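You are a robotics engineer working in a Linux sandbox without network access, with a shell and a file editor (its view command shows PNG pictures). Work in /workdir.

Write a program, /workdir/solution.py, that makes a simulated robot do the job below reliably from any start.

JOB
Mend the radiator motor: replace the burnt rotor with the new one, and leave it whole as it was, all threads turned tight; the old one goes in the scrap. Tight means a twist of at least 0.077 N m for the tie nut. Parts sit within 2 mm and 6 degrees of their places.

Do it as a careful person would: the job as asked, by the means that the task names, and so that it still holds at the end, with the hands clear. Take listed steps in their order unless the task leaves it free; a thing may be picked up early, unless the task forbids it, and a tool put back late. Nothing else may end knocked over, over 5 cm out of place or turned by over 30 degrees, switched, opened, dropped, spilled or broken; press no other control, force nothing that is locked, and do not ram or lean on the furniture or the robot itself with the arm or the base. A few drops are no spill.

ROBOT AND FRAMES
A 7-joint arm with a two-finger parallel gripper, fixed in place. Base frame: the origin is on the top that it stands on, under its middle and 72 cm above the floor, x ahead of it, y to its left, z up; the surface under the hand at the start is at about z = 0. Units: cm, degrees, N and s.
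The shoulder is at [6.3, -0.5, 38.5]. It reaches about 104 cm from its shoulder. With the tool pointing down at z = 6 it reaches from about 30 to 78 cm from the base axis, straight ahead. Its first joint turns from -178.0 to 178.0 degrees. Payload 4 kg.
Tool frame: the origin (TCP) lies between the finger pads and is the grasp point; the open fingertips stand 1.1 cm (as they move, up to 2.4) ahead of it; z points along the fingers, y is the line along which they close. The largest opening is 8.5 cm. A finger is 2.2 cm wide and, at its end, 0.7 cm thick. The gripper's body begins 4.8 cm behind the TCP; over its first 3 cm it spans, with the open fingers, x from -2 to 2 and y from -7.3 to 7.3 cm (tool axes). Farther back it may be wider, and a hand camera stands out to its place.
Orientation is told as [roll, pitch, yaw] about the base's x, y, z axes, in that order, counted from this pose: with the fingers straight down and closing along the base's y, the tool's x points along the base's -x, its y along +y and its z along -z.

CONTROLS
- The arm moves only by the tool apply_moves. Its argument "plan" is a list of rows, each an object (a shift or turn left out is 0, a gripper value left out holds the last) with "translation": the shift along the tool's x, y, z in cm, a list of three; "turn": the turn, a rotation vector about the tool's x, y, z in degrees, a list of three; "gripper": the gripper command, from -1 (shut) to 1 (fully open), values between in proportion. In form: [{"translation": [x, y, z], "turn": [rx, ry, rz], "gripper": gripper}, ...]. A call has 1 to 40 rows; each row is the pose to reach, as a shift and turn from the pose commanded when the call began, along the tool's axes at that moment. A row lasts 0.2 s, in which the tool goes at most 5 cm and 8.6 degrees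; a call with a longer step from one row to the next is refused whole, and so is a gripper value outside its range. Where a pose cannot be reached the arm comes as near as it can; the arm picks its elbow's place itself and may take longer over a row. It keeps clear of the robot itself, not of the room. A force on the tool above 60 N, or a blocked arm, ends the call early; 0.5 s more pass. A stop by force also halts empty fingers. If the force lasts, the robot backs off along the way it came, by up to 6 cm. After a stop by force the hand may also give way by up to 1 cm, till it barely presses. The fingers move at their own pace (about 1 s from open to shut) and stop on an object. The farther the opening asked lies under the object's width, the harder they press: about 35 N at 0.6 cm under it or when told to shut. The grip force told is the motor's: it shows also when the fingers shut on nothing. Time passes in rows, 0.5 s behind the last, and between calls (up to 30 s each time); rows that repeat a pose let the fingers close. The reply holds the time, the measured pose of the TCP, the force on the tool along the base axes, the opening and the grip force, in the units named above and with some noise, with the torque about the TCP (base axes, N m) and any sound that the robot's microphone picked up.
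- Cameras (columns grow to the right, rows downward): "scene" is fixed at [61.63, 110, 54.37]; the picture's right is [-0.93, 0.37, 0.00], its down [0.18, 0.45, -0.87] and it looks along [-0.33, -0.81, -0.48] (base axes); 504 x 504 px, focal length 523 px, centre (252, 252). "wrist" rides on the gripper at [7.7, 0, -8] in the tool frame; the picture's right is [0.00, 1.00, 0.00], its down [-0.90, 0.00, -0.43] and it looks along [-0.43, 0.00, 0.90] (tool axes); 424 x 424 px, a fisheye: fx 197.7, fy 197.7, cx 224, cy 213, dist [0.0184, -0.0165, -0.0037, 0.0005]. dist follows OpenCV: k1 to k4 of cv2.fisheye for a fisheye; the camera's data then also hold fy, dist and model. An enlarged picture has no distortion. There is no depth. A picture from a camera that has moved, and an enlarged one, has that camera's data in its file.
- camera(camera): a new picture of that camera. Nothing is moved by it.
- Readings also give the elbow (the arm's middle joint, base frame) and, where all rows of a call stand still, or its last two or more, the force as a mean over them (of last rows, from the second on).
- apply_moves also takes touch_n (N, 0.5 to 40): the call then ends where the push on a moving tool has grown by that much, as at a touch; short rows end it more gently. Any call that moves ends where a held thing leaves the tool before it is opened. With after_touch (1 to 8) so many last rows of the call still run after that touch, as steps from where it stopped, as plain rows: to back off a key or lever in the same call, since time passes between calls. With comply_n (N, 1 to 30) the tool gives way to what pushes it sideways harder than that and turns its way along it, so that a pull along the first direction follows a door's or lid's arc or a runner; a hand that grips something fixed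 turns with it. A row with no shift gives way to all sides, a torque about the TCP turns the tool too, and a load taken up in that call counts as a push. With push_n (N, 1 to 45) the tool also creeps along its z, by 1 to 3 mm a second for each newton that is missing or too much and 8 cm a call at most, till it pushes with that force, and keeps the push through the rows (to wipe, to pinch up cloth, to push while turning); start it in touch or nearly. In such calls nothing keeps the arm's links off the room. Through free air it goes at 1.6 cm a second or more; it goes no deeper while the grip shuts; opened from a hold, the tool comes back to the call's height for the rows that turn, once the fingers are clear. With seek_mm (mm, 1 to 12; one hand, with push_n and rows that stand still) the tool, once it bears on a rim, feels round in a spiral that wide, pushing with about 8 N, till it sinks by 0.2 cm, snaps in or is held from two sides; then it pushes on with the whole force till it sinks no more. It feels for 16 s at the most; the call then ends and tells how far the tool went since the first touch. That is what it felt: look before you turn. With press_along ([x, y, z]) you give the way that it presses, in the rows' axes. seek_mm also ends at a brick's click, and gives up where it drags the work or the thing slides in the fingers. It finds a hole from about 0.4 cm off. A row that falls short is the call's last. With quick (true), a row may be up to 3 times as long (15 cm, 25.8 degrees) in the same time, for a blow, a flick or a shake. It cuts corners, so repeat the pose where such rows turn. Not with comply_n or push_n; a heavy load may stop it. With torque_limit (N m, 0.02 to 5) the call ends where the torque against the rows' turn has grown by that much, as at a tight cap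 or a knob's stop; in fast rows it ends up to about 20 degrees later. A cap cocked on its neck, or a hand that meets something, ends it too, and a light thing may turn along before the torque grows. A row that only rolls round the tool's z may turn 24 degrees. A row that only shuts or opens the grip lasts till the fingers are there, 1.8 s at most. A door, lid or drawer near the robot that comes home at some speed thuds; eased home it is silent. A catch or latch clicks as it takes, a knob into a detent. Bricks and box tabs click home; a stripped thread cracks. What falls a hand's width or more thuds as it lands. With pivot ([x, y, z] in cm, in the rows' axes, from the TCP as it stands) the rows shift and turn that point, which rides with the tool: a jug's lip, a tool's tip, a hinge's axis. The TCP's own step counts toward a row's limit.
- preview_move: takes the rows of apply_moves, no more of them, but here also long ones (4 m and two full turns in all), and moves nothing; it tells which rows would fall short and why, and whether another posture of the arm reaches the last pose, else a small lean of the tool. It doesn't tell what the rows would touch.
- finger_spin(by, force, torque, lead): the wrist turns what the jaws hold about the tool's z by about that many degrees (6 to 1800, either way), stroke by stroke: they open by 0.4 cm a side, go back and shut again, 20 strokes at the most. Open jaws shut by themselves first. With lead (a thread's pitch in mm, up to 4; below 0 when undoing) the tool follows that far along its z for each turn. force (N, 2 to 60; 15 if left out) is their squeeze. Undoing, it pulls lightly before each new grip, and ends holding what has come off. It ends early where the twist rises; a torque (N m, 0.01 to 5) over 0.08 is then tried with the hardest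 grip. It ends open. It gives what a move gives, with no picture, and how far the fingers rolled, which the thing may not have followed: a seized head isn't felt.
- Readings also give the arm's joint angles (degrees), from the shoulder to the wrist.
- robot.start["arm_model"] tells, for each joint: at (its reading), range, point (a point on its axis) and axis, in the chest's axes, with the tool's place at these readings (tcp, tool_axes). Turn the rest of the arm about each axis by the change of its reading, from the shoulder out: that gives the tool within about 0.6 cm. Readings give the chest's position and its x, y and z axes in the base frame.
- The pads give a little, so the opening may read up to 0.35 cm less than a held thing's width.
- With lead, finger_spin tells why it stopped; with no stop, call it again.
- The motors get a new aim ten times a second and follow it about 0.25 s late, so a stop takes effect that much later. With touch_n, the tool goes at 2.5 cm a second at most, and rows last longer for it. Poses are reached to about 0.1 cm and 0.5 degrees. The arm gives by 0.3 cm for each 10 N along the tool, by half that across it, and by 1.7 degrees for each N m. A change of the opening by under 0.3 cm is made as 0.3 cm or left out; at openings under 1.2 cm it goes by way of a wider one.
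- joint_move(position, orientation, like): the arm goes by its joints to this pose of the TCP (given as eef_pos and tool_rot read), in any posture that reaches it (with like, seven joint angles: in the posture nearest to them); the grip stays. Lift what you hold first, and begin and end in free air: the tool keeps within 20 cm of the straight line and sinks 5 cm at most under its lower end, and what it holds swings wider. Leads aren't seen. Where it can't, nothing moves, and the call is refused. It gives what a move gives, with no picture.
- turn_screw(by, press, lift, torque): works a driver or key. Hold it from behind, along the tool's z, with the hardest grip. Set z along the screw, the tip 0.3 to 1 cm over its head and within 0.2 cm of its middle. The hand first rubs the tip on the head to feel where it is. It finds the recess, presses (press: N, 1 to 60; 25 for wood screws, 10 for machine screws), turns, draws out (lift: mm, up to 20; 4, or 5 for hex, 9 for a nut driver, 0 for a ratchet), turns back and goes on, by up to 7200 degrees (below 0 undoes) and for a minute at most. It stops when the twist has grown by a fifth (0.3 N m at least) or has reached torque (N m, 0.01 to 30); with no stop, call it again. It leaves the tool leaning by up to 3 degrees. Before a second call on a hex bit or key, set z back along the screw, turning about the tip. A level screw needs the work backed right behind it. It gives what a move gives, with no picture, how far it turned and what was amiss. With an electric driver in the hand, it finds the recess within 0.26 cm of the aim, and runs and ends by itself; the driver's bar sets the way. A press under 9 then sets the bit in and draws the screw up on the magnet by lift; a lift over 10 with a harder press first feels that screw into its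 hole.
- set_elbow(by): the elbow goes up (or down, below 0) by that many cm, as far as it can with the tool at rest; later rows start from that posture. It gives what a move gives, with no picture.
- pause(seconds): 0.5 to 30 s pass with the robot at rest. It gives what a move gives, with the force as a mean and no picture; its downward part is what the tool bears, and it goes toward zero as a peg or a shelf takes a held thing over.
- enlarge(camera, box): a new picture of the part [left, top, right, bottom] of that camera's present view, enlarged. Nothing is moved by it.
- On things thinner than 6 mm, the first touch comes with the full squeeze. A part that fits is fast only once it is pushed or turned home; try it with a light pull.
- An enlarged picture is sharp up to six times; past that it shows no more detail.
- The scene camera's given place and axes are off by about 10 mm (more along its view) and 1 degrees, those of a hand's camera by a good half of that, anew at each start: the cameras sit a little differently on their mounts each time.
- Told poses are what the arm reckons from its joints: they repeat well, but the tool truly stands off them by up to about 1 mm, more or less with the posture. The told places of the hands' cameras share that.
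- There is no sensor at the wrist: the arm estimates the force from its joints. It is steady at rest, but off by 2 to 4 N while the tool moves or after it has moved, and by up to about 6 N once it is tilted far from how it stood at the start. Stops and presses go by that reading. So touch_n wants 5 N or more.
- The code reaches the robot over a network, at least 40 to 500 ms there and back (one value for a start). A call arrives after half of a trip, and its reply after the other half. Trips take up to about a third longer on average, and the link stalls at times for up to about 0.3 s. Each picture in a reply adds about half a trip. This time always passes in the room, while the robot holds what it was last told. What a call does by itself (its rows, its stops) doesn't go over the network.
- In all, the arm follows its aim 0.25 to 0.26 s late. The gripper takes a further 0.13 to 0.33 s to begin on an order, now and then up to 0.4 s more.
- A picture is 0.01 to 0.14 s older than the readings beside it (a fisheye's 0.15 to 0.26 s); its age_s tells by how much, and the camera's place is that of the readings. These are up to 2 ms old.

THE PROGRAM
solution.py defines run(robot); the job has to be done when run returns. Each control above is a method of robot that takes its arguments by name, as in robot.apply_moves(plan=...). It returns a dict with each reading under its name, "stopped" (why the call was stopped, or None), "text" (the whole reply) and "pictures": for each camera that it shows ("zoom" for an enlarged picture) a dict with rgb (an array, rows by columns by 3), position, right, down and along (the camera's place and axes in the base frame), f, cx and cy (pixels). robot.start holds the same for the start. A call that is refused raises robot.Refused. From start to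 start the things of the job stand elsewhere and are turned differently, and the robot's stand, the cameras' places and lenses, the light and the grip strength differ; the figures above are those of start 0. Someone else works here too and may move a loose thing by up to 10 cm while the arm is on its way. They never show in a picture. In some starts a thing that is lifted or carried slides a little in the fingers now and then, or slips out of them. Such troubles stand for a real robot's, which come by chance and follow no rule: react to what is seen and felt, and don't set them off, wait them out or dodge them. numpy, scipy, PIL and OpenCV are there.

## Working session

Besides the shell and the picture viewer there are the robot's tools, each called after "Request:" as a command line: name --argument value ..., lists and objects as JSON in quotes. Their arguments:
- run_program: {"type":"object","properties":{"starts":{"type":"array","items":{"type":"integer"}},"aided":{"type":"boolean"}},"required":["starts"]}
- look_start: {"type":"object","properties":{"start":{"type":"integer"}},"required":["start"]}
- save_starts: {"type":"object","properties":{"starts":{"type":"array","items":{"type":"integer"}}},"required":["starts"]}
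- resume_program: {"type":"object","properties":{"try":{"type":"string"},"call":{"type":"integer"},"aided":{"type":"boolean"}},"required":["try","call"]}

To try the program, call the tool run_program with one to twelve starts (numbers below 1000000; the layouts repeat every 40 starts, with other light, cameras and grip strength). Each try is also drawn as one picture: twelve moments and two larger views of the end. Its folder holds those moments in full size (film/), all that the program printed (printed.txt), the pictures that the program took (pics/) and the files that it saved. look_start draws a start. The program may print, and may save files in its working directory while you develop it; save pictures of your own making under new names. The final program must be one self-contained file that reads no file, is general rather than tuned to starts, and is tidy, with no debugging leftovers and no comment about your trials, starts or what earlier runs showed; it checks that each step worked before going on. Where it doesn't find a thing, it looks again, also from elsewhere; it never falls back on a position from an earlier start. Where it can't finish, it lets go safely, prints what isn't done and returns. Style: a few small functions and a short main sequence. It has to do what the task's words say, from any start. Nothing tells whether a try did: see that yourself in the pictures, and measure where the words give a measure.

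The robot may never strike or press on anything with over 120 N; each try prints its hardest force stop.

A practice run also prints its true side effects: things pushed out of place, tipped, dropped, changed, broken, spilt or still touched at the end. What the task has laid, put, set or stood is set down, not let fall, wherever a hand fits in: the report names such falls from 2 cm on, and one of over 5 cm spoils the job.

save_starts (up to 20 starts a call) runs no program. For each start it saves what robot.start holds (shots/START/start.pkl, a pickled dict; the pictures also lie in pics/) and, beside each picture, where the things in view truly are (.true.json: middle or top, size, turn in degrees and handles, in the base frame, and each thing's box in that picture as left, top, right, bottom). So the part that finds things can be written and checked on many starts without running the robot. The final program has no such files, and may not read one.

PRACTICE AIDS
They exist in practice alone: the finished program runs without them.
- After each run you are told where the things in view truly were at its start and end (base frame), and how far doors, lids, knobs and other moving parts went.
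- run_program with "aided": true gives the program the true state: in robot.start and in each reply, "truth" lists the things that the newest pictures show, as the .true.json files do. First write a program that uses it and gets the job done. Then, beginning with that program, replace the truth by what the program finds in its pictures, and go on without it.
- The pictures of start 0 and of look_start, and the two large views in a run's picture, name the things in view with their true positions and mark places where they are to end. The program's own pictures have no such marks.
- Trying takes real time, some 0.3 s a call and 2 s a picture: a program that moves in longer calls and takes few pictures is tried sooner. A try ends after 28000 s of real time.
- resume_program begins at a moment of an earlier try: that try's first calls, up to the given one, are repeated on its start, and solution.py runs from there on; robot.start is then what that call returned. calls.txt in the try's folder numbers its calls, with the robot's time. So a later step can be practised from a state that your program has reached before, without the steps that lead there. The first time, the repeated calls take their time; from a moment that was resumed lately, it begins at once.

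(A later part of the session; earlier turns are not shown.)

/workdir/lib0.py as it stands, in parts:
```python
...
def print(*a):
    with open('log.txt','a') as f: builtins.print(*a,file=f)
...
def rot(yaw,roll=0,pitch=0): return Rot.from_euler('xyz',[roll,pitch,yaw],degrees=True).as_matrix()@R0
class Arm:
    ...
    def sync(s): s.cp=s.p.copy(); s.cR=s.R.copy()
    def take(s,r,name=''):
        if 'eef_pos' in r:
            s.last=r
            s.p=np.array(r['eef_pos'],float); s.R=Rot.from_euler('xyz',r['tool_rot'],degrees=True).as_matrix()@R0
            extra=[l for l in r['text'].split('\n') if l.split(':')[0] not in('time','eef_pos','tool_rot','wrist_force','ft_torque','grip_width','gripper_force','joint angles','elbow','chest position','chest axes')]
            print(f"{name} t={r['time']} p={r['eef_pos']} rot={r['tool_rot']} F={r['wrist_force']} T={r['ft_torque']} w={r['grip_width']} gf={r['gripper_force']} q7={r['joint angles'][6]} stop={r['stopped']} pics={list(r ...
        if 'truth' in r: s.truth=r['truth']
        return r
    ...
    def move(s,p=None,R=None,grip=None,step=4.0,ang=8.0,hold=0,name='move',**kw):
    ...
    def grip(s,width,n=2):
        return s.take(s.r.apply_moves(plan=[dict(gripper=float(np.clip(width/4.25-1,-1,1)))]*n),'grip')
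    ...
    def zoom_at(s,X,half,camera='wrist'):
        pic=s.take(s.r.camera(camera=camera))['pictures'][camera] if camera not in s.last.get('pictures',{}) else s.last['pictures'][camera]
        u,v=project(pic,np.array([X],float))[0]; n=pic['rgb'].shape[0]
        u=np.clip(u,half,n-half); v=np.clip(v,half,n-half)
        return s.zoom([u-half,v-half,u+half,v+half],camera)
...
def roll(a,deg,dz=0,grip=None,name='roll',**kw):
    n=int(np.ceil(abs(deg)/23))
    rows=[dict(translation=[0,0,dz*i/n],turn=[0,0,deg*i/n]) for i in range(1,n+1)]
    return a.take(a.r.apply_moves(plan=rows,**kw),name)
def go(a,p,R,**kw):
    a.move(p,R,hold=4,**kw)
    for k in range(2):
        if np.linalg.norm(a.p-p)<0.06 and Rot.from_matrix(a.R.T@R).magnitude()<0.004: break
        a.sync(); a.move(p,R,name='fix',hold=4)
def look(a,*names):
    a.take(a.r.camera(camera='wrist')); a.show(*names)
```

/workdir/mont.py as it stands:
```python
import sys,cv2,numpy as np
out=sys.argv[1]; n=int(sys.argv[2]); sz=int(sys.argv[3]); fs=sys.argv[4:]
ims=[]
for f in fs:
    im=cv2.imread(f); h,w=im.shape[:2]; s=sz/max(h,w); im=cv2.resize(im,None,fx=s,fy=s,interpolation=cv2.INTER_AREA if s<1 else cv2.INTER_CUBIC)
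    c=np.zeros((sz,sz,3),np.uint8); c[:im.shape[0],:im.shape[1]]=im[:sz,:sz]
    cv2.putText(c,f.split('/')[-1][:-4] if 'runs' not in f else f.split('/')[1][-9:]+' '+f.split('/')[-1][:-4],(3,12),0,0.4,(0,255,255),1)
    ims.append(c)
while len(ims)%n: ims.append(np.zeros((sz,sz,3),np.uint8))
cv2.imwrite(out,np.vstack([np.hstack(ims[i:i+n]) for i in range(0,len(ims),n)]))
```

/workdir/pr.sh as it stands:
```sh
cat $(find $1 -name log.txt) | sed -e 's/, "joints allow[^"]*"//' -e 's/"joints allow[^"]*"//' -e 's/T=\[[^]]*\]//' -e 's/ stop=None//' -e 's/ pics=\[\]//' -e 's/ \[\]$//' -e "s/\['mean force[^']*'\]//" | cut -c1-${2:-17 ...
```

```bash
cd /workdir; ls runs/009_start0; sh pr.sh runs/009_start0; python3 mont.py v/a.png 4 424 $(ls runs/009_start0/pics/*zoom*.png | tail -13 | grep -v xxx| tail -12)
```

```text
calls.txt
film
film.png
log.txt
pics
printed.txt
solution.py
start t=420.1 p=[28.04, 38.96, 17.16] rot=[0.0, 0.1, -0.2] F=[-0.2, -1.3, -0.4]  w=5.05 gf=0.2 q7=76.3 pics=['zoom'] ['6.00 times; it has an f, cx and cy of its own']
grip t=421.5 p=[28.04, 38.96, 17.15] rot=[0.0, 0.2, -0.2] F=[-0.1, -1.3, -0.4]  w=3.23 gf=0.0 q7=76.3 
move t=423.7 p=[27.97, 39.03, 13.5] rot=[0.0, 0.2, 0.3] F=[-0.2, -0.2, -0.4]  w=3.23 gf=0.2 q7=73.8 
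fix t=425.2 p=[28.05, 39.01, 13.47] rot=[0.1, -0.3, -0.2] F=[-0.3, -0.9, -1.2]  w=3.23 gf=0.0 q7=72.9 
fix t=426.8 p=[28.01, 39.0, 13.49] rot=[0.3, 0.2, 0.2] F=[-1.1, -1.4, -0.4]  w=3.23 gf=0.1 q7=73.8 
grip t=428.3 p=[28.01, 39.0, 13.49] rot=[0.3, 0.2, 0.2] F=[-1.2, -1.2, -0.4]  w=1.79 gf=34.7 q7=73.8 
move t=430.2 p=[27.99, 39.0, 19.06] rot=[0.3, 0.2, 0.3] F=[-0.6, -0.5, -2.2]  w=1.79 gf=34.5 q7=77.8
    > white spacer [28.0, 39.0, 16.9] yaw 90.0 tilt 0 [16.4, 17.4]
move t=431.8 p=[40.01, 43.03, 18.97] rot=[0.0, 0.1, 0.3] F=[-0.9, -0.6, -0.7]  w=1.79 gf=34.9 q7=95.0
move t=433.1 p=[39.99, 43.08, 3.95] rot=[0.1, 0.0, 0.3] F=[-1.3, -0.4, -0.6]  w=1.79 gf=35.2 q7=88.8
move t=435.2 p=[40.01, 43.07, 2.68] rot=[0.1, 0.0, 0.3] F=[-1.1, -0.6, -0.1]  w=1.79 gf=34.5 q7=88.4 stop=stopped in row 7: the force on the tool changed by as much as wa
grip t=436.5 p=[40.01, 43.07, 2.67] rot=[0.1, 0.0, 0.3] F=[-1.0, -0.7, -0.8]  w=3.19 gf=0.0 q7=88.4 
move t=437.6 p=[39.91, 42.98, 7.01] rot=[0.1, 0.0, 0.3] F=[-0.2, 0.3, -1.6]  w=3.19 gf=0.0 q7=89.9
move t=439.2 p=[39.94, 43.02, 19.04] rot=[0.2, 0.0, 0.3] F=[0.5, -0.3, -1.1]  w=3.19 gf=0.0 q7=95.4
grip t=440.8 p=[39.92, 43.03, 19.01] rot=[0.1, 0.0, 0.3] F=[0.4, -0.2, -1.0]  w=7.41 gf=0.0 q7=95.4 
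move t=442.9 p=[27.95, 39.0, 17.04] rot=[0.1, 0.1, -0.2] F=[0.0, 0.6, -0.5]  w=7.41 gf=0.1 q7=76.4 
fix t=444.5 p=[27.95, 39.0, 17.04] rot=[0.1, 0.1, -0.2] F=[0.0, 0.5, -0.5]  w=7.41 gf=0.1 q7=76.4 
fix t=446.0 p=[28.04, 38.98, 16.95] rot=[-0.1, -0.4, 0.3] F=[0.0, 0.2, -0.4]  w=7.41 gf=0.0 q7=76.4 
move t=448.8 p=[28.07, 38.97, 11.84] rot=[-0.1, -0.4, 0.3] F=[-0.7, 0.2, -1.3]  w=7.41 gf=0.0 q7=72.4 
fix t=450.3 p=[27.99, 39.06, 11.85] rot=[-0.4, 0.3, -0.2] F=[0.0, 1.1, -1.1]  w=7.41 gf=0.1 q7=72.9 
fix t=451.8 p=[27.97, 38.94, 11.98] rot=[0.4, 0.0, 0.2] F=[-0.8, 0.5, -1.5]  w=7.41 gf=0.0 q7=72.5 
grip t=453.9 p=[27.97, 38.94, 11.99] rot=[0.4, 0.0, 0.2] F=[-1.2, -0.1, -1.5]  w=5.4 gf=33.9 q7=72.6 
move t=457.3 p=[28.02, 38.95, 18.05] rot=[0.4, 0.0, 0.1] F=[-1.0, -0.4, -2.2]  w=5.4 gf=34.0 q7=77.2
    > brush plate [28.0, 38.9, 16.1] yaw 90.0 tilt 0 [15.3, 16.9]
move t=458.3 p=[28.05, 38.98, 20.1] rot=[0.4, 0.0, 0.1] F=[-0.3, 0.1, -1.7]  w=5.4 gf=33.8 q7=78.9
move t=460.9 p=[36.08, 0.92, 19.87] rot=[0.5, 0.0, 0.1] F=[0.1, 0.3, -2.1]  w=5.4 gf=33.5 q7=123.4
move t=462.3 p=[36.13, 1.09, 3.91] rot=[0.3, 0.0, 0.2] F=[0.3, -0.7, -1.6]  w=5.4 gf=34.3 q7=85.5
move t=464.1 p=[36.08, 1.03, 2.71] rot=[0.3, 0.0, 0.1] F=[-0.7, -0.7, -1.0]  w=5.4 gf=33.8 q7=82.7 stop=stopped in row 6: the force on the tool changed by as much as was 
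grip t=465.6 p=[36.08, 1.03, 2.71] rot=[0.3, 0.0, 0.2] F=[-0.6, -0.7, -1.4]  w=7.41 gf=0.0 q7=82.7 
move t=466.6 p=[35.98, 1.0, 9.07] rot=[0.3, -0.2, 0.1] F=[0.1, 0.2, -2.3]  w=7.41 gf=0.0 q7=99.8
move t=467.9 p=[36.0, 1.0, 19.94] rot=[0.4, -0.2, 0.2] F=[-0.1, -0.6, -1.9]  w=7.41 gf=0.0 q7=124.5
grip t=469.4 p=[35.98, 1.0, 19.99] rot=[0.4, -0.1, 0.2] F=[0.0, -1.3, -1.3]  w=4.48 gf=0.1 q7=124.7 
move t=472.8 p=[27.94, 38.95, 16.95] rot=[0.1, 0.0, 0.0] F=[0.1, -1.2, -1.4]  w=4.48 gf=0.1 q7=77.4 
fix t=474.3 p=[28.01, 39.05, 16.97] rot=[0.1, 0.0, 0.0] F=[-0.1, -1.2, -1.9]  w=4.48 gf=0.0 q7=77.5 
move t=477.2 p=[27.99, 39.03, 11.85] rot=[0.1, -0.1, 0.0] F=[-0.7, 0.3, -0.1]  w=4.48 gf=0.1 q7=72.9 
grip t=478.8 p=[27.99, 39.02, 11.86] rot=[0.1, -0.1, 0.0] F=[-0.6, 0.0, 0.2]  w=2.7 gf=34.7 q7=72.8 
move t=480.5 p=[28.05, 39.06, 12.4] rot=[0.1, 0.0, 0.0] F=[-0.2, -0.1, -6.4]  w=2.7 gf=34.8 q7=73.5 
move t=482.0 p=[28.04, 39.04, 13.4] rot=[0.1, 0.0, 0.0] F=[-0.4, -0.1, -6.1]  w=2.7 gf=34.2 q7=74.3 
move t=483.8 p=[28.04, 39.07, 15.01] rot=[0.1, -0.1, 0.0] F=[-1.6, 0.6, -6.5]  w=2.7 gf=34.2 q7=75.6 
move t=485.7 p=[28.11, 39.05, 17.06] rot=[0.1, 0.0, 0.0] F=[-0.7, 0.8, -6.3]  w=2.7 gf=34.7 q7=77.3 
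move t=487.6 p=[28.03, 39.05, 18.96] rot=[0.1, 0.0, 0.0] F=[-0.3, 1.1, -7.0]  w=2.7 gf=35.1 q7=78.8 
move t=489.6 p=[28.05, 39.04, 21.02] rot=[0.1, -0.1, 0.0] F=[-0.3, 0.8, -5.5]  w=2.7 gf=35.3 q7=80.4 
move t=492.7 p=[28.07, 39.05, 26.04] rot=[0.1, -0.1, 0.0] F=[-0.9, -1.4, -6.2]  w=2.7 gf=35.0 q7=84.2 
    > new rotor [29.2, 14.9, 5.5] yaw 69.0 tilt 0 [0.0, 11.0]
    > burnt rotor [28.1, 39.0, 21.3] yaw 90.0 tilt 0 [15.8, 26.8]
45.40550374984741
```

View /workdir/v/a.png

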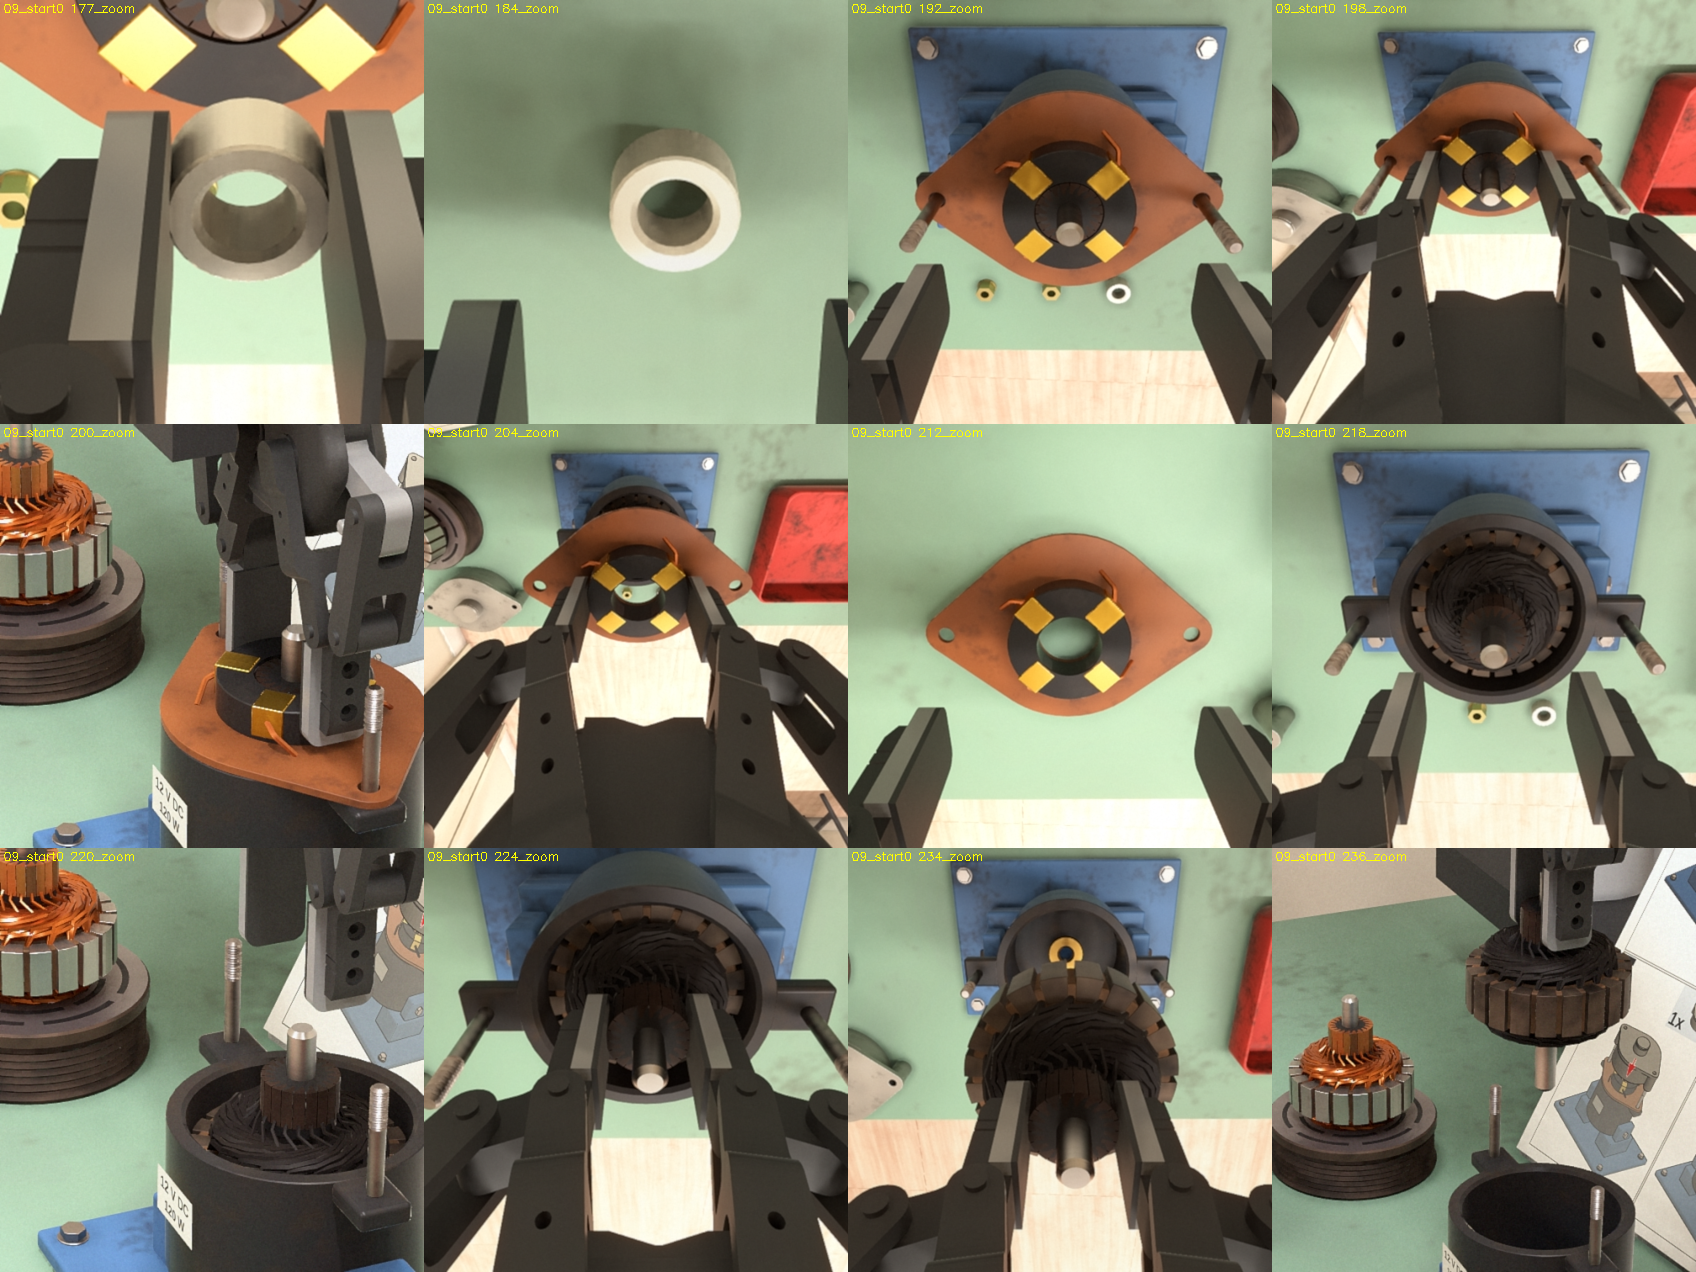

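```bash
cd /workdir; tail -1 runs/009_start0/calls.txt; python3 - <<'E'
s=open('lib0.py').read()
s=s.replace("""    for k in range(2):
        if np.linalg.norm(a.p-p)<0.06 and Rot.from_matrix(a.R.T@R).magnitude()<0.004: break
        a.sync(); a.move(p,R,name='fix',hold=4)""","""    for k in range(2):
        if np.linalg.norm((a.p-p)[:2])<0.07: break
        a.cp=a.cp+0.7*(a.p-a.cp); a.move(p,R,name='fix',hold=4)""")
open('lib0.py','w').write(s)
E
cat > e6.py <<'E'
def run(robot):
    a=Arm(robot); t0=time.time()
    M=np.array([28,39,0.]); Z=np.array([0,0,1.]); U=np.array([0,1.,0]); V=np.array([-1.,0,0])
    d=U*np.cos(np.radians(30))+V*np.sin(np.radians(30)); t=np.radians(42)
    z=d*np.sin(t)-Z*np.cos(t); x=d*np.cos(t)+Z*np.sin(t); R=np.column_stack([x,np.cross(z,x),z])
    tip=M+26.5*U-2.5*V+0.4*Z
    a.move(M+28*Z); a.move(M+20*U-6*V+28*Z); a.move(tip-10.2*z+10*Z,R); look(a,'burnt')
    a.move(tip-10.2*z+2*Z,R); a.move(tip-10.2*z-0.5*Z,R,step=0.3,touch_n=7); look(a,'burnt'); a.zoom_at(tip+4*Z,60,'scene')
    a.grip(5); look(a,'burnt'); a.move(a.cp-6*z,step=1); a.move(a.cp+15*Z); look(a,'burnt','scrap'); a.zoom_at(tip+4*Z,60,'scene')
    N=np.array([29.2,14.9,0]); a.move(M+28*Z,rot(0)); go(a,N+17*Z,rot(0)); a.zoom_at(N+7*Z,70); a.zoom_at(N+10*Z,35)
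    go(a,N+10.2*Z,rot(0),step=1); a.grip(0); a.move(N+16*Z,step=1); a.move(N+26*Z); look(a,'new'); a.zoom_at(N+24*Z,70)
    go(a,M+26*Z,rot(0)); go(a,M+20*Z,rot(0)); look(a,'new'); a.zoom_at(M+16*Z,90)
    a.move(M+11.0*Z,step=0.3,touch_n=8); look(a,'new')
    print(time.time()-t0)
E
cat lib0.py e6.py > solution.py
```

```text
215 493.1 s enlarge
```

Request:
resume_program --try "runs/009_start0" --call 215 --aided true

```text
start 0: the program ran to its end; ended at 538 s after 40 calls; force stops 0; side effects: fm armature is still touched; picture: runs/010_start0/film.png
truly, at the start (base frame, cm): new rotor middle [29.2, 14.9, 5.5], turned 69.0 degrees; brush plate middle [28.0, 39.0, 10.1], turned 90.0 degrees; end cover middle [28.0, 39.0, 11.7], turned 90.0 degrees; tie nut middle [28.0, 33.3, 12.8], turned 90.0 degrees; tie nut middle [28.0, 44.7, 12.8], turned 90.0 degrees; scrap top [32.0, 63.0, 0.4], turned 90.0 degrees; old pulley middle [29.2, 14.9, 1.7], turned 69.0 degrees
truly, at the end (base frame, cm): new rotor middle [28.0, 39.0, 7.1], turned 69.0 degrees; brush plate middle [36.1, 1.0, 0.8], turned 90.0 degrees; white spacer middle [40.0, 43.0, 0.5], turned 90.0 degrees; end cover middle [40.5, 17.1, 2.1], turned 90.0 degrees; tie nut middle [40.1, 32.9, 0.5], turned -60.0 degrees; tie nut middle [40.0, 38.0, 0.5], turned -120.0 degrees; burnt rotor middle [35.0, 58.2, 4.0], turned 43.0 degrees; scrap top [32.0, 63.0, 0.4], turned 90.0 degrees; leaflet middle [6.7, 37.3, 13.3], turned 99.0 degrees; old pulley middle [29.2, 14.9, 1.7], turned 69.0 degrees; scrap tray middle [32.0, 63.0, 2.0], turned 90.0 degrees; old pulley middle [11.0, 66.0, 1.7], turned 90.0 degrees
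```

```bash
cd /workdir; sh pr.sh runs/010_start0; python3 mont.py v/a.png 3 424 $(ls runs/010_start0/pics/*zoom*.png | tail -6)
```

```text
start t=493.1 p=[28.07, 39.05, 26.02] rot=[0.1, 0.0, 0.0] F=[-0.9, -1.4, -6.2]  w=2.7 gf=35.2 q7=84.2 pics=['zoom'] ['4.20 times; it has an f, cx and cy of its own']
move t=493.9 p=[27.94, 39.02, 27.97] rot=[0.1, 0.0, 0.0] F=[-0.5, -0.2, -6.2]  w=2.7 gf=35.0 q7=85.4
move t=496.0 p=[34.0, 59.04, 27.9] rot=[-0.1, 0.0, 0.1] F=[-0.6, 0.5, -6.5]  w=2.7 gf=34.3 q7=98.0
move t=498.6 p=[33.9, 59.58, 17.92] rot=[-0.5, 41.7, -60.3] F=[-0.7, -0.2, -4.8]  w=2.7 gf=35.0 q7=59.6
    > burnt rotor [32.3, 62.3, 14.4] yaw 30.0 tilt 42 [7.7, 21.0]
move t=499.7 p=[33.92, 59.55, 9.88] rot=[-0.4, 41.5, -60.1] F=[0.1, -0.4, -6.3]  w=2.7 gf=35.2 q7=61.7
move t=502.0 p=[33.85, 59.52, 8.13] rot=[-0.4, 41.7, -60.0] F=[-0.2, -0.2, -5.6]  w=2.7 gf=35.1 q7=62.7 stop=stopped in row 9: the force on the tool changed by as much as
    > burnt rotor [32.2, 62.3, 4.7] yaw 30.0 tilt 45 [-1.9, 11.3]
grip t=503.8 p=[33.92, 59.51, 8.18] rot=[-0.4, 41.8, -60.1] F=[-1.1, 0.1, -1.6]  w=5.05 gf=0.1 q7=62.7 
    > burnt rotor [32.3, 61.5, 4.3] yaw 38.0 tilt 66 [-1.7, 10.2]
move t=505.8 p=[35.89, 55.99, 12.72] rot=[-0.2, 41.8, -60.1] F=[-0.3, -0.1, -2.2]  w=5.05 gf=0.1 q7=63.2
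move t=507.2 p=[35.93, 55.94, 27.71] rot=[-0.2, 41.7, -60.1] F=[-0.2, -1.8, -1.5]  w=5.05 gf=0.1 q7=58.6
    > burnt rotor [35.0, 58.2, 4.0] yaw 43.0 tilt 127 [-2.5, 10.5]
    > scrap None yaw 90.0 tilt None None
    > scrap tray [32.0, 63.0, 2.0] yaw 90.0 tilt 0 [0.0, 4.0]
move t=509.8 p=[27.95, 38.97, 28.04] rot=[0.5, -0.2, -0.2] F=[-0.6, -0.3, -1.8]  w=5.05 gf=0.1 q7=82.2
move t=512.5 p=[29.01, 14.88, 16.92] rot=[0.2, -0.1, -0.3] F=[-0.2, 0.4, 0.0]  w=5.05 gf=0.0 q7=83.8 
fix t=514.1 p=[29.12, 14.94, 17.01] rot=[0.2, -0.1, -0.3] F=[-0.1, -0.3, -0.4]  w=5.05 gf=0.1 q7=84.3 
fix t=515.6 p=[29.25, 14.91, 17.0] rot=[0.2, -0.1, -0.3] F=[-0.3, -0.3, -0.4]  w=5.05 gf=0.1 q7=84.5 
move t=518.7 p=[29.17, 14.93, 10.22] rot=[0.2, -0.1, -0.3] F=[-0.2, -0.2, -0.7]  w=5.05 gf=0.1 q7=64.4 
grip t=520.3 p=[29.17, 14.93, 10.22] rot=[0.2, -0.1, -0.3] F=[-0.3, -0.2, -0.6]  w=2.7 gf=34.5 q7=64.4 
move t=522.0 p=[29.27, 14.93, 16.04] rot=[0.2, -0.1, -0.3] F=[-1.0, -0.5, -6.1]  w=2.7 gf=34.5 q7=82.7
move t=523.3 p=[29.13, 14.87, 26.0] rot=[0.2, -0.1, -0.3] F=[-1.7, -1.1, -5.8]  w=2.7 gf=34.3 q7=102.6
    > new rotor [29.1, 14.8, 21.3] yaw 69.0 tilt 0 [15.8, 26.8]
move t=526.3 p=[28.09, 38.99, 26.05] rot=[0.1, -0.1, -0.3] F=[-0.5, -0.8, -4.8]  w=2.7 gf=34.6 q7=82.3 
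fix t=527.9 p=[28.09, 38.99, 26.05] rot=[0.1, -0.1, -0.3] F=[-0.5, -0.7, -4.8]  w=2.7 gf=34.4 q7=82.3 
fix t=529.4 p=[27.98, 39.01, 26.0] rot=[0.1, -0.1, -0.3] F=[0.1, -0.8, -5.1]  w=2.7 gf=35.1 q7=82.2 
move t=531.2 p=[27.97, 38.95, 19.96] rot=[0.1, -0.1, -0.3] F=[-0.7, -0.7, -5.3]  w=2.7 gf=34.8 q7=78.0 
    > new rotor [28.0, 38.9, 15.2] yaw 69.0 tilt 0 [9.7, 20.8]
move t=537.9 p=[28.0, 39.04, 11.83] rot=[0.1, -0.1, -0.3] F=[-0.3, -0.5, -3.1]  w=2.7 gf=34.7 q7=71.2 stop=stopped in row 30: the force on the tool changed by as much as 
    > new rotor [28.0, 39.0, 7.1] yaw 69.0 tilt 0 [1.6, 12.6]
31.251526832580566
```

View /workdir/v/a.png

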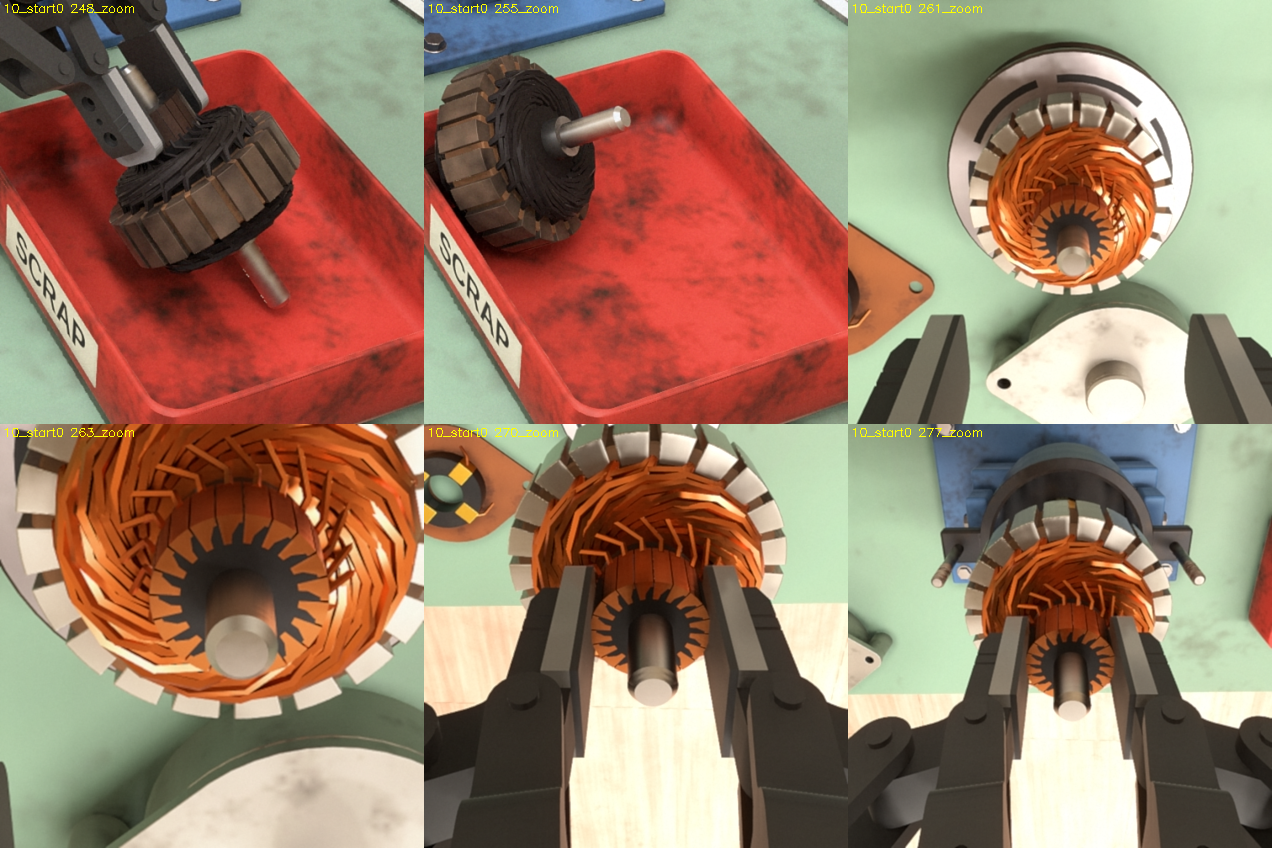

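```bash
cd /workdir; tail -1 runs/010_start0/calls.txt; cat > e7.py <<'E'
def run(robot):
    a=Arm(robot); t0=time.time()
    M=np.array([28,39,0.]); Z=np.array([0,0,1.])
    a.grip(4.5); a.move(M+20*Z,rot(0))
    def fetch(P,z,w,yaw=0):
        P=np.array([*P,0.]); a.move(P+20*Z,rot(yaw),grip=w/4.25-1); a.move(P+(z+2)*Z); go(a,P+z*Z,rot(yaw),step=1); a.grip(0); a.move(P+20*Z)
    fetch([36.07,1.0],2.6,7.4); go(a,M+17*Z,rot(0)); look(a,'brush'); a.zoom_at(M+14*Z,120)
    a.move(M+11*Z,step=0.3,touch_n=6); look(a,'brush'); a.grip(7.4); a.move(M+20*Z); look(a,'brush')
    fetch([40,43],2.65,3.2); go(a,M+16*Z,rot(0)); look(a,'spacer'); a.move(M+13*Z,step=0.3,touch_n=6); look(a,'spacer'); a.grip(3.2); a.move(M+20*Z); look(a,'spacer')
    fetch([40.5,17.08],5.3,5); go(a,M+19.5*Z,rot(0)); look(a,'cover'); a.zoom_at(M+16*Z,120); a.move(M+14*Z,step=0.3,touch_n=8); look(a,'cover'); a.grip(5); a.move(M+20*Z); look(a,'cover')
    fetch([40.07,32.93],2.65,2.4,30); n=M+[0,-5.7,0]; go(a,n+17*Z,rot(0)); look(a,'nut'); a.zoom_at(n+14*Z,35); a.move(n+15*Z,step=0.2,touch_n=6); look(a,'nut'); a.zoom_at(n+14*Z,35)
    print(time.time()-t0)
    for k in range(2):
        r=a.take(robot.finger_spin(by=1800,force=20,lead=1.0,torque=0.12),'spin'); print(r['text']); look(a,'nut')
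        a.zoom_at(n+14*Z,35)
        if r['stopped']: break
    print(time.time()-t0)
E
cat lib0.py e7.py > solution.py
```

```text
255 538.0 s camera
```

Request:
resume_program --try "runs/010_start0" --call 255 --aided true

```text
start 0: the program ran to its end; ended at 748 s after 64 calls; force stops 0; side effects: none; picture: runs/011_start0/film.png
truly, at the start (base frame, cm): new rotor middle [29.2, 14.9, 5.5], turned 69.0 degrees; brush plate middle [28.0, 39.0, 10.1], turned 90.0 degrees; end cover middle [28.0, 39.0, 11.7], turned 90.0 degrees; tie nut middle [28.0, 33.3, 12.8], turned 90.0 degrees; tie nut middle [28.0, 44.7, 12.8], turned 90.0 degrees; scrap top [32.0, 63.0, 0.4], turned 90.0 degrees; old pulley middle [29.2, 14.9, 1.7], turned 69.0 degrees
truly, at the end (base frame, cm): brush plate middle [28.0, 38.9, 10.1], turned 90.0 degrees; end cover middle [28.0, 39.0, 11.7], turned 90.0 degrees; tie nut middle [28.0, 33.3, 12.9], turned 110.0 degrees; tie nut middle [40.0, 38.0, 0.5], turned -120.0 degrees; burnt rotor middle [35.0, 58.2, 4.0], turned 43.0 degrees; scrap top [32.0, 63.0, 0.4], turned 90.0 degrees; leaflet middle [6.7, 37.3, 13.3], turned 99.0 degrees; old pulley middle [29.2, 14.9, 1.7], turned 69.0 degrees; scrap tray middle [32.0, 63.0, 2.0], turned 90.0 degrees; old pulley middle [11.0, 66.0, 1.7], turned 90.0 degrees
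```

```bash
cd /workdir; sh pr.sh runs/011_start0 260 | grep -v -e '^fix' -e '^grip' -e '^[a-z_ ]*: \[' | awk '/stop=|>|spin|strokes|stopped|twist|^[0-9]/' ; python3 mont.py v/a.png 3 424 $(ls runs/011_start0/pics/*zoom*.png | tail -6)
```

```text
    > brush plate [28.0, 38.9, 15.2] yaw 90.0 tilt 0 [14.4, 16.1]
move t=561.9 p=[27.94, 38.99, 11.85] rot=[0.0, -0.1, 0.0] F=[-1.5, -0.3, 0.1]  w=5.4 gf=33.9 q7=73.0 stop=stopped in row 19: the force on the tool changed by as much as was asked; the commanded pose now lies on the row's line, as far along as the tool got [, "
    > brush plate [28.0, 39.0, 10.1] yaw 90.0 tilt 0 [9.3, 10.9]
    > brush plate [28.0, 38.9, 10.1] yaw 90.0 tilt 0 [9.3, 10.9]
    > white spacer [28.0, 39.0, 13.8] yaw 90.0 tilt 0 [13.3, 14.3]
move t=578.2 p=[28.04, 39.02, 13.49] rot=[0.1, 0.2, 0.1] F=[0.4, -0.1, 0.3]  w=1.79 gf=34.6 q7=75.1 stop=stopped in row 10: the force on the tool changed by as much as was asked; the commanded pose now lies on the row's line, as far along as the tool got [, "s
    > white spacer [28.0, 39.0, 11.3] yaw 90.0 tilt 0 [10.8, 11.8]
    > white spacer [28.0, 39.0, 11.3] yaw 90.0 tilt 0 [10.8, 11.8]
    > end cover [27.9, 38.9, 16.3] yaw 90.0 tilt 0 [14.2, 18.4]
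move t=596.0 p=[27.96, 39.03, 14.88] rot=[0.0, 0.0, 0.1] F=[0.5, -0.5, -1.1]  w=3.0 gf=34.6 q7=76.4 stop=stopped in row 19: the force on the tool changed by as much as was asked; the commanded pose now lies on the row's line, as far along as the tool got [, "s
    > end cover [28.0, 39.0, 11.7] yaw 90.0 tilt 0 [9.6, 13.8]
    > end cover [28.0, 39.0, 11.7] yaw 90.0 tilt 0 [9.6, 13.8]
    > tie nut [28.0, 33.3, 14.8] yaw -90.0 tilt 0 [14.3, 15.3]
    > tie nut [40.0, 38.0, 0.5] yaw -120.0 tilt 0 [0.0, 1.0]
move t=611.6 p=[28.01, 33.31, 15.62] rot=[0.0, -0.3, 0.0] F=[-0.6, 0.2, 0.8]  w=1.22 gf=34.8 q7=78.6 stop=stopped in row 9: the force on the tool changed by as much as was asked; the commanded pose now lies on the row's line, as far along as the tool got [, "s
    > tie nut [28.0, 33.3, 13.4] yaw -90.0 tilt 0 [12.9, 13.9]
    > tie nut [40.0, 38.0, 0.5] yaw -120.0 tilt 0 [0.0, 1.0]
57.70582032203674
spin t=676.0 p=[28.03, 33.32, 15.48] rot=[0.2, -0.5, 49.9] F=[-1.4, -0.2, -1.3]  w=1.94 gf=0.1 q7=-148.4 ['mean force: [-1.37, -0.26, -1.34]', 'fingers rolled: 1030.0', 'strokes: 6']
strokes: 6
    > tie nut [28.0, 33.3, 13.2] yaw -40.0 tilt 0 [12.7, 13.7]
    > tie nut [40.0, 38.0, 0.5] yaw -120.0 tilt 0 [0.0, 1.0]
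spin t=747.7 p=[28.01, 33.3, 15.31] rot=[0.4, -0.8, 19.6] F=[-1.1, -0.4, -2.1]  w=1.94 gf=0.0 q7=-171.2 ['mean force: [-1.15, -0.43, -2.12]', 'fingers rolled: 930.0', 'strokes: 6']
strokes: 6
    > tie nut [28.0, 33.3, 12.9] yaw 110.0 tilt 0 [12.4, 13.4]
    > tie nut [40.0, 38.0, 0.5] yaw -120.0 tilt 0 [0.0, 1.0]
180.14126539230347
```

View /workdir/v/a.png

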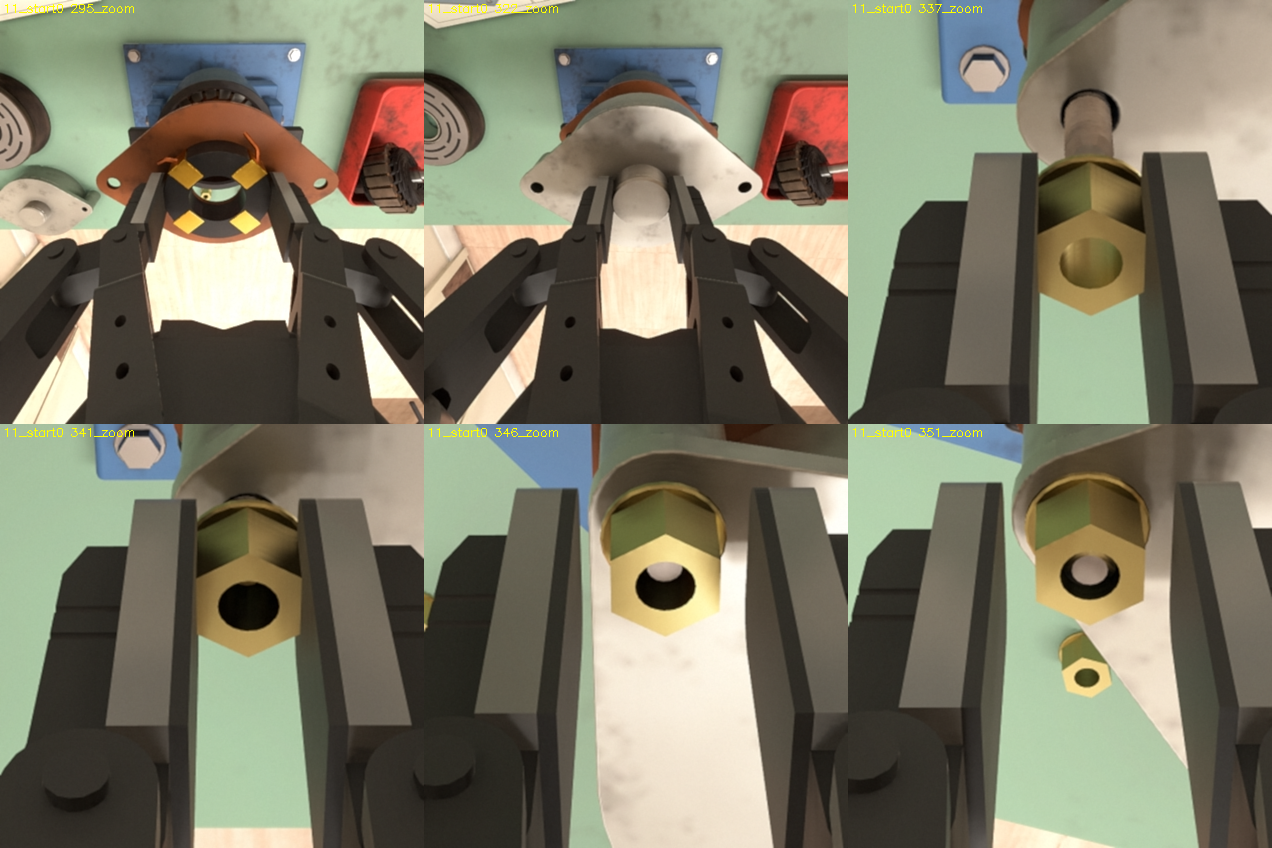

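```bash
cd /workdir; grep -m1 "stopped in row" runs/011_start0/log.txt | cut -c150-; tail -1 runs/011_start0/calls.txt; cat > e8.py <<'E'
def run(robot):
    a=Arm(robot); t0=time.time()
    M=np.array([28,39,0.]); Z=np.array([0,0,1.]); n=M+[0,-5.7,0]
    a.move(n+15.05*Z,rot(19.6),hold=3)
    for k in range(2):
        r=a.take(robot.finger_spin(by=1800,force=20,lead=1.0,torque=0.12),'spin'); print(r['text'].split('chest axes')[1]); look(a,'nut')
        a.zoom_at(n+14*Z,35)
        if r['stopped']: break
    print(a.truth)
    a.sync()
    a.take(robot.pause(seconds=1))
    a.grip(0); 
    for k in range(6):
        roll(a,3); a.take(robot.pause(seconds=0.5)); look(a,'nut')
    roll(a,-18); a.take(robot.pause(seconds=0.5)); look(a,'nut')
    a.grip(2.4)
    print(time.time()-t0)
E
cat lib0.py e8.py > solution.py
```

```text
 force on the tool changed by as much as was asked; the commanded pose now lies on the row's line, as far along as the tool got pics=[] ["joints allow a turn about the tool's z of: [350.0, -110.0]", "stopped in row 19: the force on the tool changed by as much as was asked; the commanded pose now lies on the row's line, as far along as the tool got"]
319 747.9 s enlarge
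```

Request:
resume_program --try "runs/011_start0" --call 319 --aided true

```text
start 0: the program ran to its end; ended at 634 s after 29 calls; force stops 1, the hardest at 82 N; side effects: none; picture: runs/012_start0/film.png
truly, at the start (base frame, cm): new rotor middle [29.2, 14.9, 5.5], turned 69.0 degrees; brush plate middle [28.0, 39.0, 10.1], turned 90.0 degrees; end cover middle [28.0, 39.0, 11.7], turned 90.0 degrees; tie nut middle [28.0, 33.3, 12.8], turned 90.0 degrees; tie nut middle [28.0, 44.7, 12.8], turned 90.0 degrees; scrap top [32.0, 63.0, 0.4], turned 90.0 degrees; old pulley middle [29.2, 14.9, 1.7], turned 69.0 degrees
truly, at the end (base frame, cm): brush plate middle [28.0, 38.9, 10.1], turned 90.0 degrees; end cover middle [27.8, 39.2, 14.6], turned 88.0 degrees; tie nut middle [40.1, 32.9, 0.5], turned -60.0 degrees; tie nut middle [40.0, 38.0, 0.5], turned -120.0 degrees; burnt rotor middle [35.0, 58.2, 4.0], turned 43.0 degrees; scrap top [32.0, 63.0, 0.4], turned 90.0 degrees; leaflet middle [6.7, 37.3, 13.3], turned 99.0 degrees; old pulley middle [29.2, 14.9, 1.7], turned 69.0 degrees; scrap tray middle [32.0, 63.0, 2.0], turned 90.0 degrees; old pulley middle [11.0, 66.0, 1.7], turned 90.0 degrees
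```

```bash
cd /workdir; grep -v "40.0, 38.0, 0.5. yaw" runs/012_start0/log.txt | sed -e 's/"joints allow[^"]*"//' -e 's/ stop=None//' -e 's/ pics=\[\]//' | cut -c1-330; cat runs/012_start0/printed.txt
```

```text
start t=613.5 p=[27.97, 33.23, 19.11] rot=[0.2, 0.0, -0.2] F=[-1.2, 0.5, 0.2] T=[-0.1, -0.12, 0.14] w=0.0 gf=25.3 q7=80.5 pics=['zoom'] ['5.60 times; it has an f, cx and cy of its own']
move t=614.8 p=[27.85, 33.76, 18.53] rot=[-0.3, -0.6, 15.7] F=[-1.5, -1.7, 3.0] T=[0.15, -0.05, 0.09] w=0.0 gf=25.4 q7=92.1 stop=stopped in row 4: the force on the tool passed its limit at 82 N (the readings are from after the stop); the commanded pose is now the measured one [, 'stops so far: 1, the hardest at 82 N', 'stopped i
spin t=616.8 p=[27.86, 33.76, 18.54] rot=[-0.1, -0.8, 15.7] F=[-0.6, -0.6, 0.5] T=[0.17, -0.07, 0.09] w=0.0 gf=25.6 q7=92.0 stop=the jaws are shut, and hold nothing ['mean force: [-0.96, -0.81, 1.03]', 'stops so far: 1, the hardest at 82 N', 'fingers rolled: 0.0', 'strokes: 0', 'stopped: the jaws are shut, and hold nothing']
: [[1.0, 0.0, 0.0], [0.0, 1.0, 0.0], [0.0, 0.0, 1.0]]
stops so far: 1, the hardest at 82 N
fingers rolled: 0.0
strokes: 0
stopped: the jaws are shut, and hold nothing
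    > tie nut [40.1, 32.9, 0.5] yaw -60.0 tilt 0 [0.0, 1.0]
[{'name': 'new rotor', 'centre': [28.0, 39.0, 7.1], 'size': [7.6, 7.6, 11.0], 'yaw': 69.0, 'tilt': 0, 'foot_top_z': [1.6, 12.6]}, {'name': 'brush plate', 'centre': [28.0, 38.9, 10.1], 'size': [13.3, 9.2, 1.6], 'yaw': 90.0, 'tilt': 0, 'foot_top_z': [9.3, 10.9]}, {'name': 'white spacer', 'centre': [28.0, 39.0, 11.3], 'size': [1.8,
 t=618.6 p=[27.86, 33.76, 18.54] rot=[-0.1, -0.8, 15.7] F=[-0.5, -0.7, 0.5] T=[0.18, -0.07, 0.11] w=0.0 gf=25.8 q7=92.0 ['mean force: [-0.56, -0.66, 0.49]', 'stops so far: 1, the hardest at 82 N']
grip t=619.5 p=[27.86, 33.76, 18.54] rot=[-0.1, -0.8, 15.7] F=[-0.5, -0.7, 0.4] T=[0.18, -0.06, 0.1] w=0.0 gf=25.9 q7=92.0 ['mean force: [-0.56, -0.67, 0.5]', , 'stops so far: 1, the hardest at 82 N']
roll t=620.3 p=[27.84, 33.76, 18.54] rot=[-0.1, -0.8, 12.9] F=[-0.3, -1.1, 0.0] T=[0.29, -0.04, 0.05] w=0.0 gf=25.2 q7=89.7 [, 'stops so far: 1, the hardest at 82 N']
 t=621.3 p=[27.86, 33.75, 18.54] rot=[-0.1, -0.8, 12.9] F=[-0.2, -1.1, 0.1] T=[0.3, 0.0, 0.06] w=0.0 gf=25.6 q7=89.7 ['mean force: [-0.27, -1.08, 0.08]', 'stops so far: 1, the hardest at 82 N']
    > tie nut [40.1, 32.9, 0.5] yaw -60.0 tilt 0 [0.0, 1.0]
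roll t=622.2 p=[27.85, 33.76, 18.54] rot=[-0.1, -0.7, 9.7] F=[-1.5, -0.8, -0.2] T=[0.29, -0.36, 0.02] w=0.0 gf=25.6 q7=87.1 [, 'stops so far: 1, the hardest at 82 N']
 t=623.2 p=[27.85, 33.75, 18.54] rot=[-0.1, -0.7, 9.7] F=[-1.5, -0.8, -0.2] T=[0.29, -0.36, 0.03] w=0.0 gf=25.9 q7=87.1 ['mean force: [-1.5, -0.82, -0.04]', 'stops so far: 1, the hardest at 82 N']
    > tie nut [40.1, 32.9, 0.5] yaw -60.0 tilt 0 [0.0, 1.0]
roll t=624.0 p=[27.85, 33.75, 18.53] rot=[-0.1, -0.7, 6.8] F=[-2.9, 0.5, -0.4] T=[0.09, -0.37, -0.02] w=0.0 gf=25.2 q7=84.8 [, 'stops so far: 1, the hardest at 82 N']
 t=625.1 p=[27.85, 33.74, 18.53] rot=[-0.1, -0.7, 6.9] F=[-2.8, 0.5, -0.3] T=[0.09, -0.36, -0.02] w=0.0 gf=25.4 q7=84.8 ['mean force: [-2.83, 0.49, -0.36]', 'stops so far: 1, the hardest at 82 N']
    > tie nut [40.1, 32.9, 0.5] yaw -60.0 tilt 0 [0.0, 1.0]
roll t=625.9 p=[27.84, 33.73, 18.53] rot=[-0.1, -0.7, 3.5] F=[-1.3, 0.6, -0.9] T=[0.08, -0.19, -0.06] w=0.0 gf=25.5 q7=82.1 [, 'stops so far: 1, the hardest at 82 N']
 t=627.0 p=[27.85, 33.74, 18.53] rot=[-0.1, -0.7, 3.6] F=[-1.1, 0.6, -0.8] T=[0.08, -0.17, -0.06] w=0.0 gf=25.2 q7=82.1 ['mean force: [-1.2, 0.62, -0.81]', 'stops so far: 1, the hardest at 82 N']
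    > tie nut [40.1, 32.9, 0.5] yaw -60.0 tilt 0 [0.0, 1.0]
roll t=627.8 p=[27.87, 33.72, 18.53] rot=[-0.1, -0.7, 0.8] F=[-1.6, -0.8, -1.2] T=[0.27, -0.14, -0.04] w=0.0 gf=25.9 q7=79.9 [, 'stops so far: 1, the hardest at 82 N']
 t=628.8 p=[27.86, 33.73, 18.53] rot=[-0.1, -0.7, 0.9] F=[-1.5, -0.9, -1.2] T=[0.29, -0.14, -0.03] w=0.0 gf=25.1 q7=79.9 ['mean force: [-1.6, -0.9, -1.26]', 'stops so far: 1, the hardest at 82 N']
    > tie nut [40.1, 32.9, 0.5] yaw -60.0 tilt 0 [0.0, 1.0]
roll t=629.6 p=[27.85, 33.75, 18.54] rot=[-0.1, -0.7, -2.3] F=[-1.1, 0.0, -1.9] T=[0.13, -0.11, 0.11] w=0.0 gf=25.5 q7=77.4 [, 'stops so far: 1, the hardest at 82 N']
 t=630.7 p=[27.87, 33.73, 18.54] rot=[-0.1, -0.7, -2.2] F=[-1.1, 0.0, -1.8] T=[0.14, -0.12, 0.12] w=0.0 gf=25.0 q7=77.4 ['mean force: [-1.07, 0.01, -1.94]', 'stops so far: 1, the hardest at 82 N']
    > tie nut [40.1, 32.9, 0.5] yaw -60.0 tilt 0 [0.0, 1.0]
roll t=631.5 p=[27.96, 33.74, 18.59] rot=[-0.1, -0.6, 15.6] F=[-0.8, -0.9, -1.0] T=[0.31, -0.08, 0.06] w=0.0 gf=25.9 q7=87.0 [, 'stops so far: 1, the hardest at 82 N']
 t=632.6 p=[27.94, 33.75, 18.57] rot=[-0.2, -0.6, 15.5] F=[-1.1, -0.7, -1.0] T=[0.29, -0.08, 0.08] w=0.0 gf=25.6 q7=86.8 ['mean force: [-1.09, -0.67, -1.04]', 'stops so far: 1, the hardest at 82 N']
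    > tie nut [40.1, 32.9, 0.5] yaw -60.0 tilt 0 [0.0, 1.0]
grip t=634.2 p=[27.94, 33.75, 18.56] rot=[-0.2, -0.6, 15.5] F=[-1.0, -1.0, -0.8] T=[0.3, -0.02, -0.01] w=2.39 gf=0.0 q7=86.8 ['mean force: [-1.12, -0.73, -0.72]', , 'stops so far: 1, the hardest at 82 N']
20.466755390167236
```

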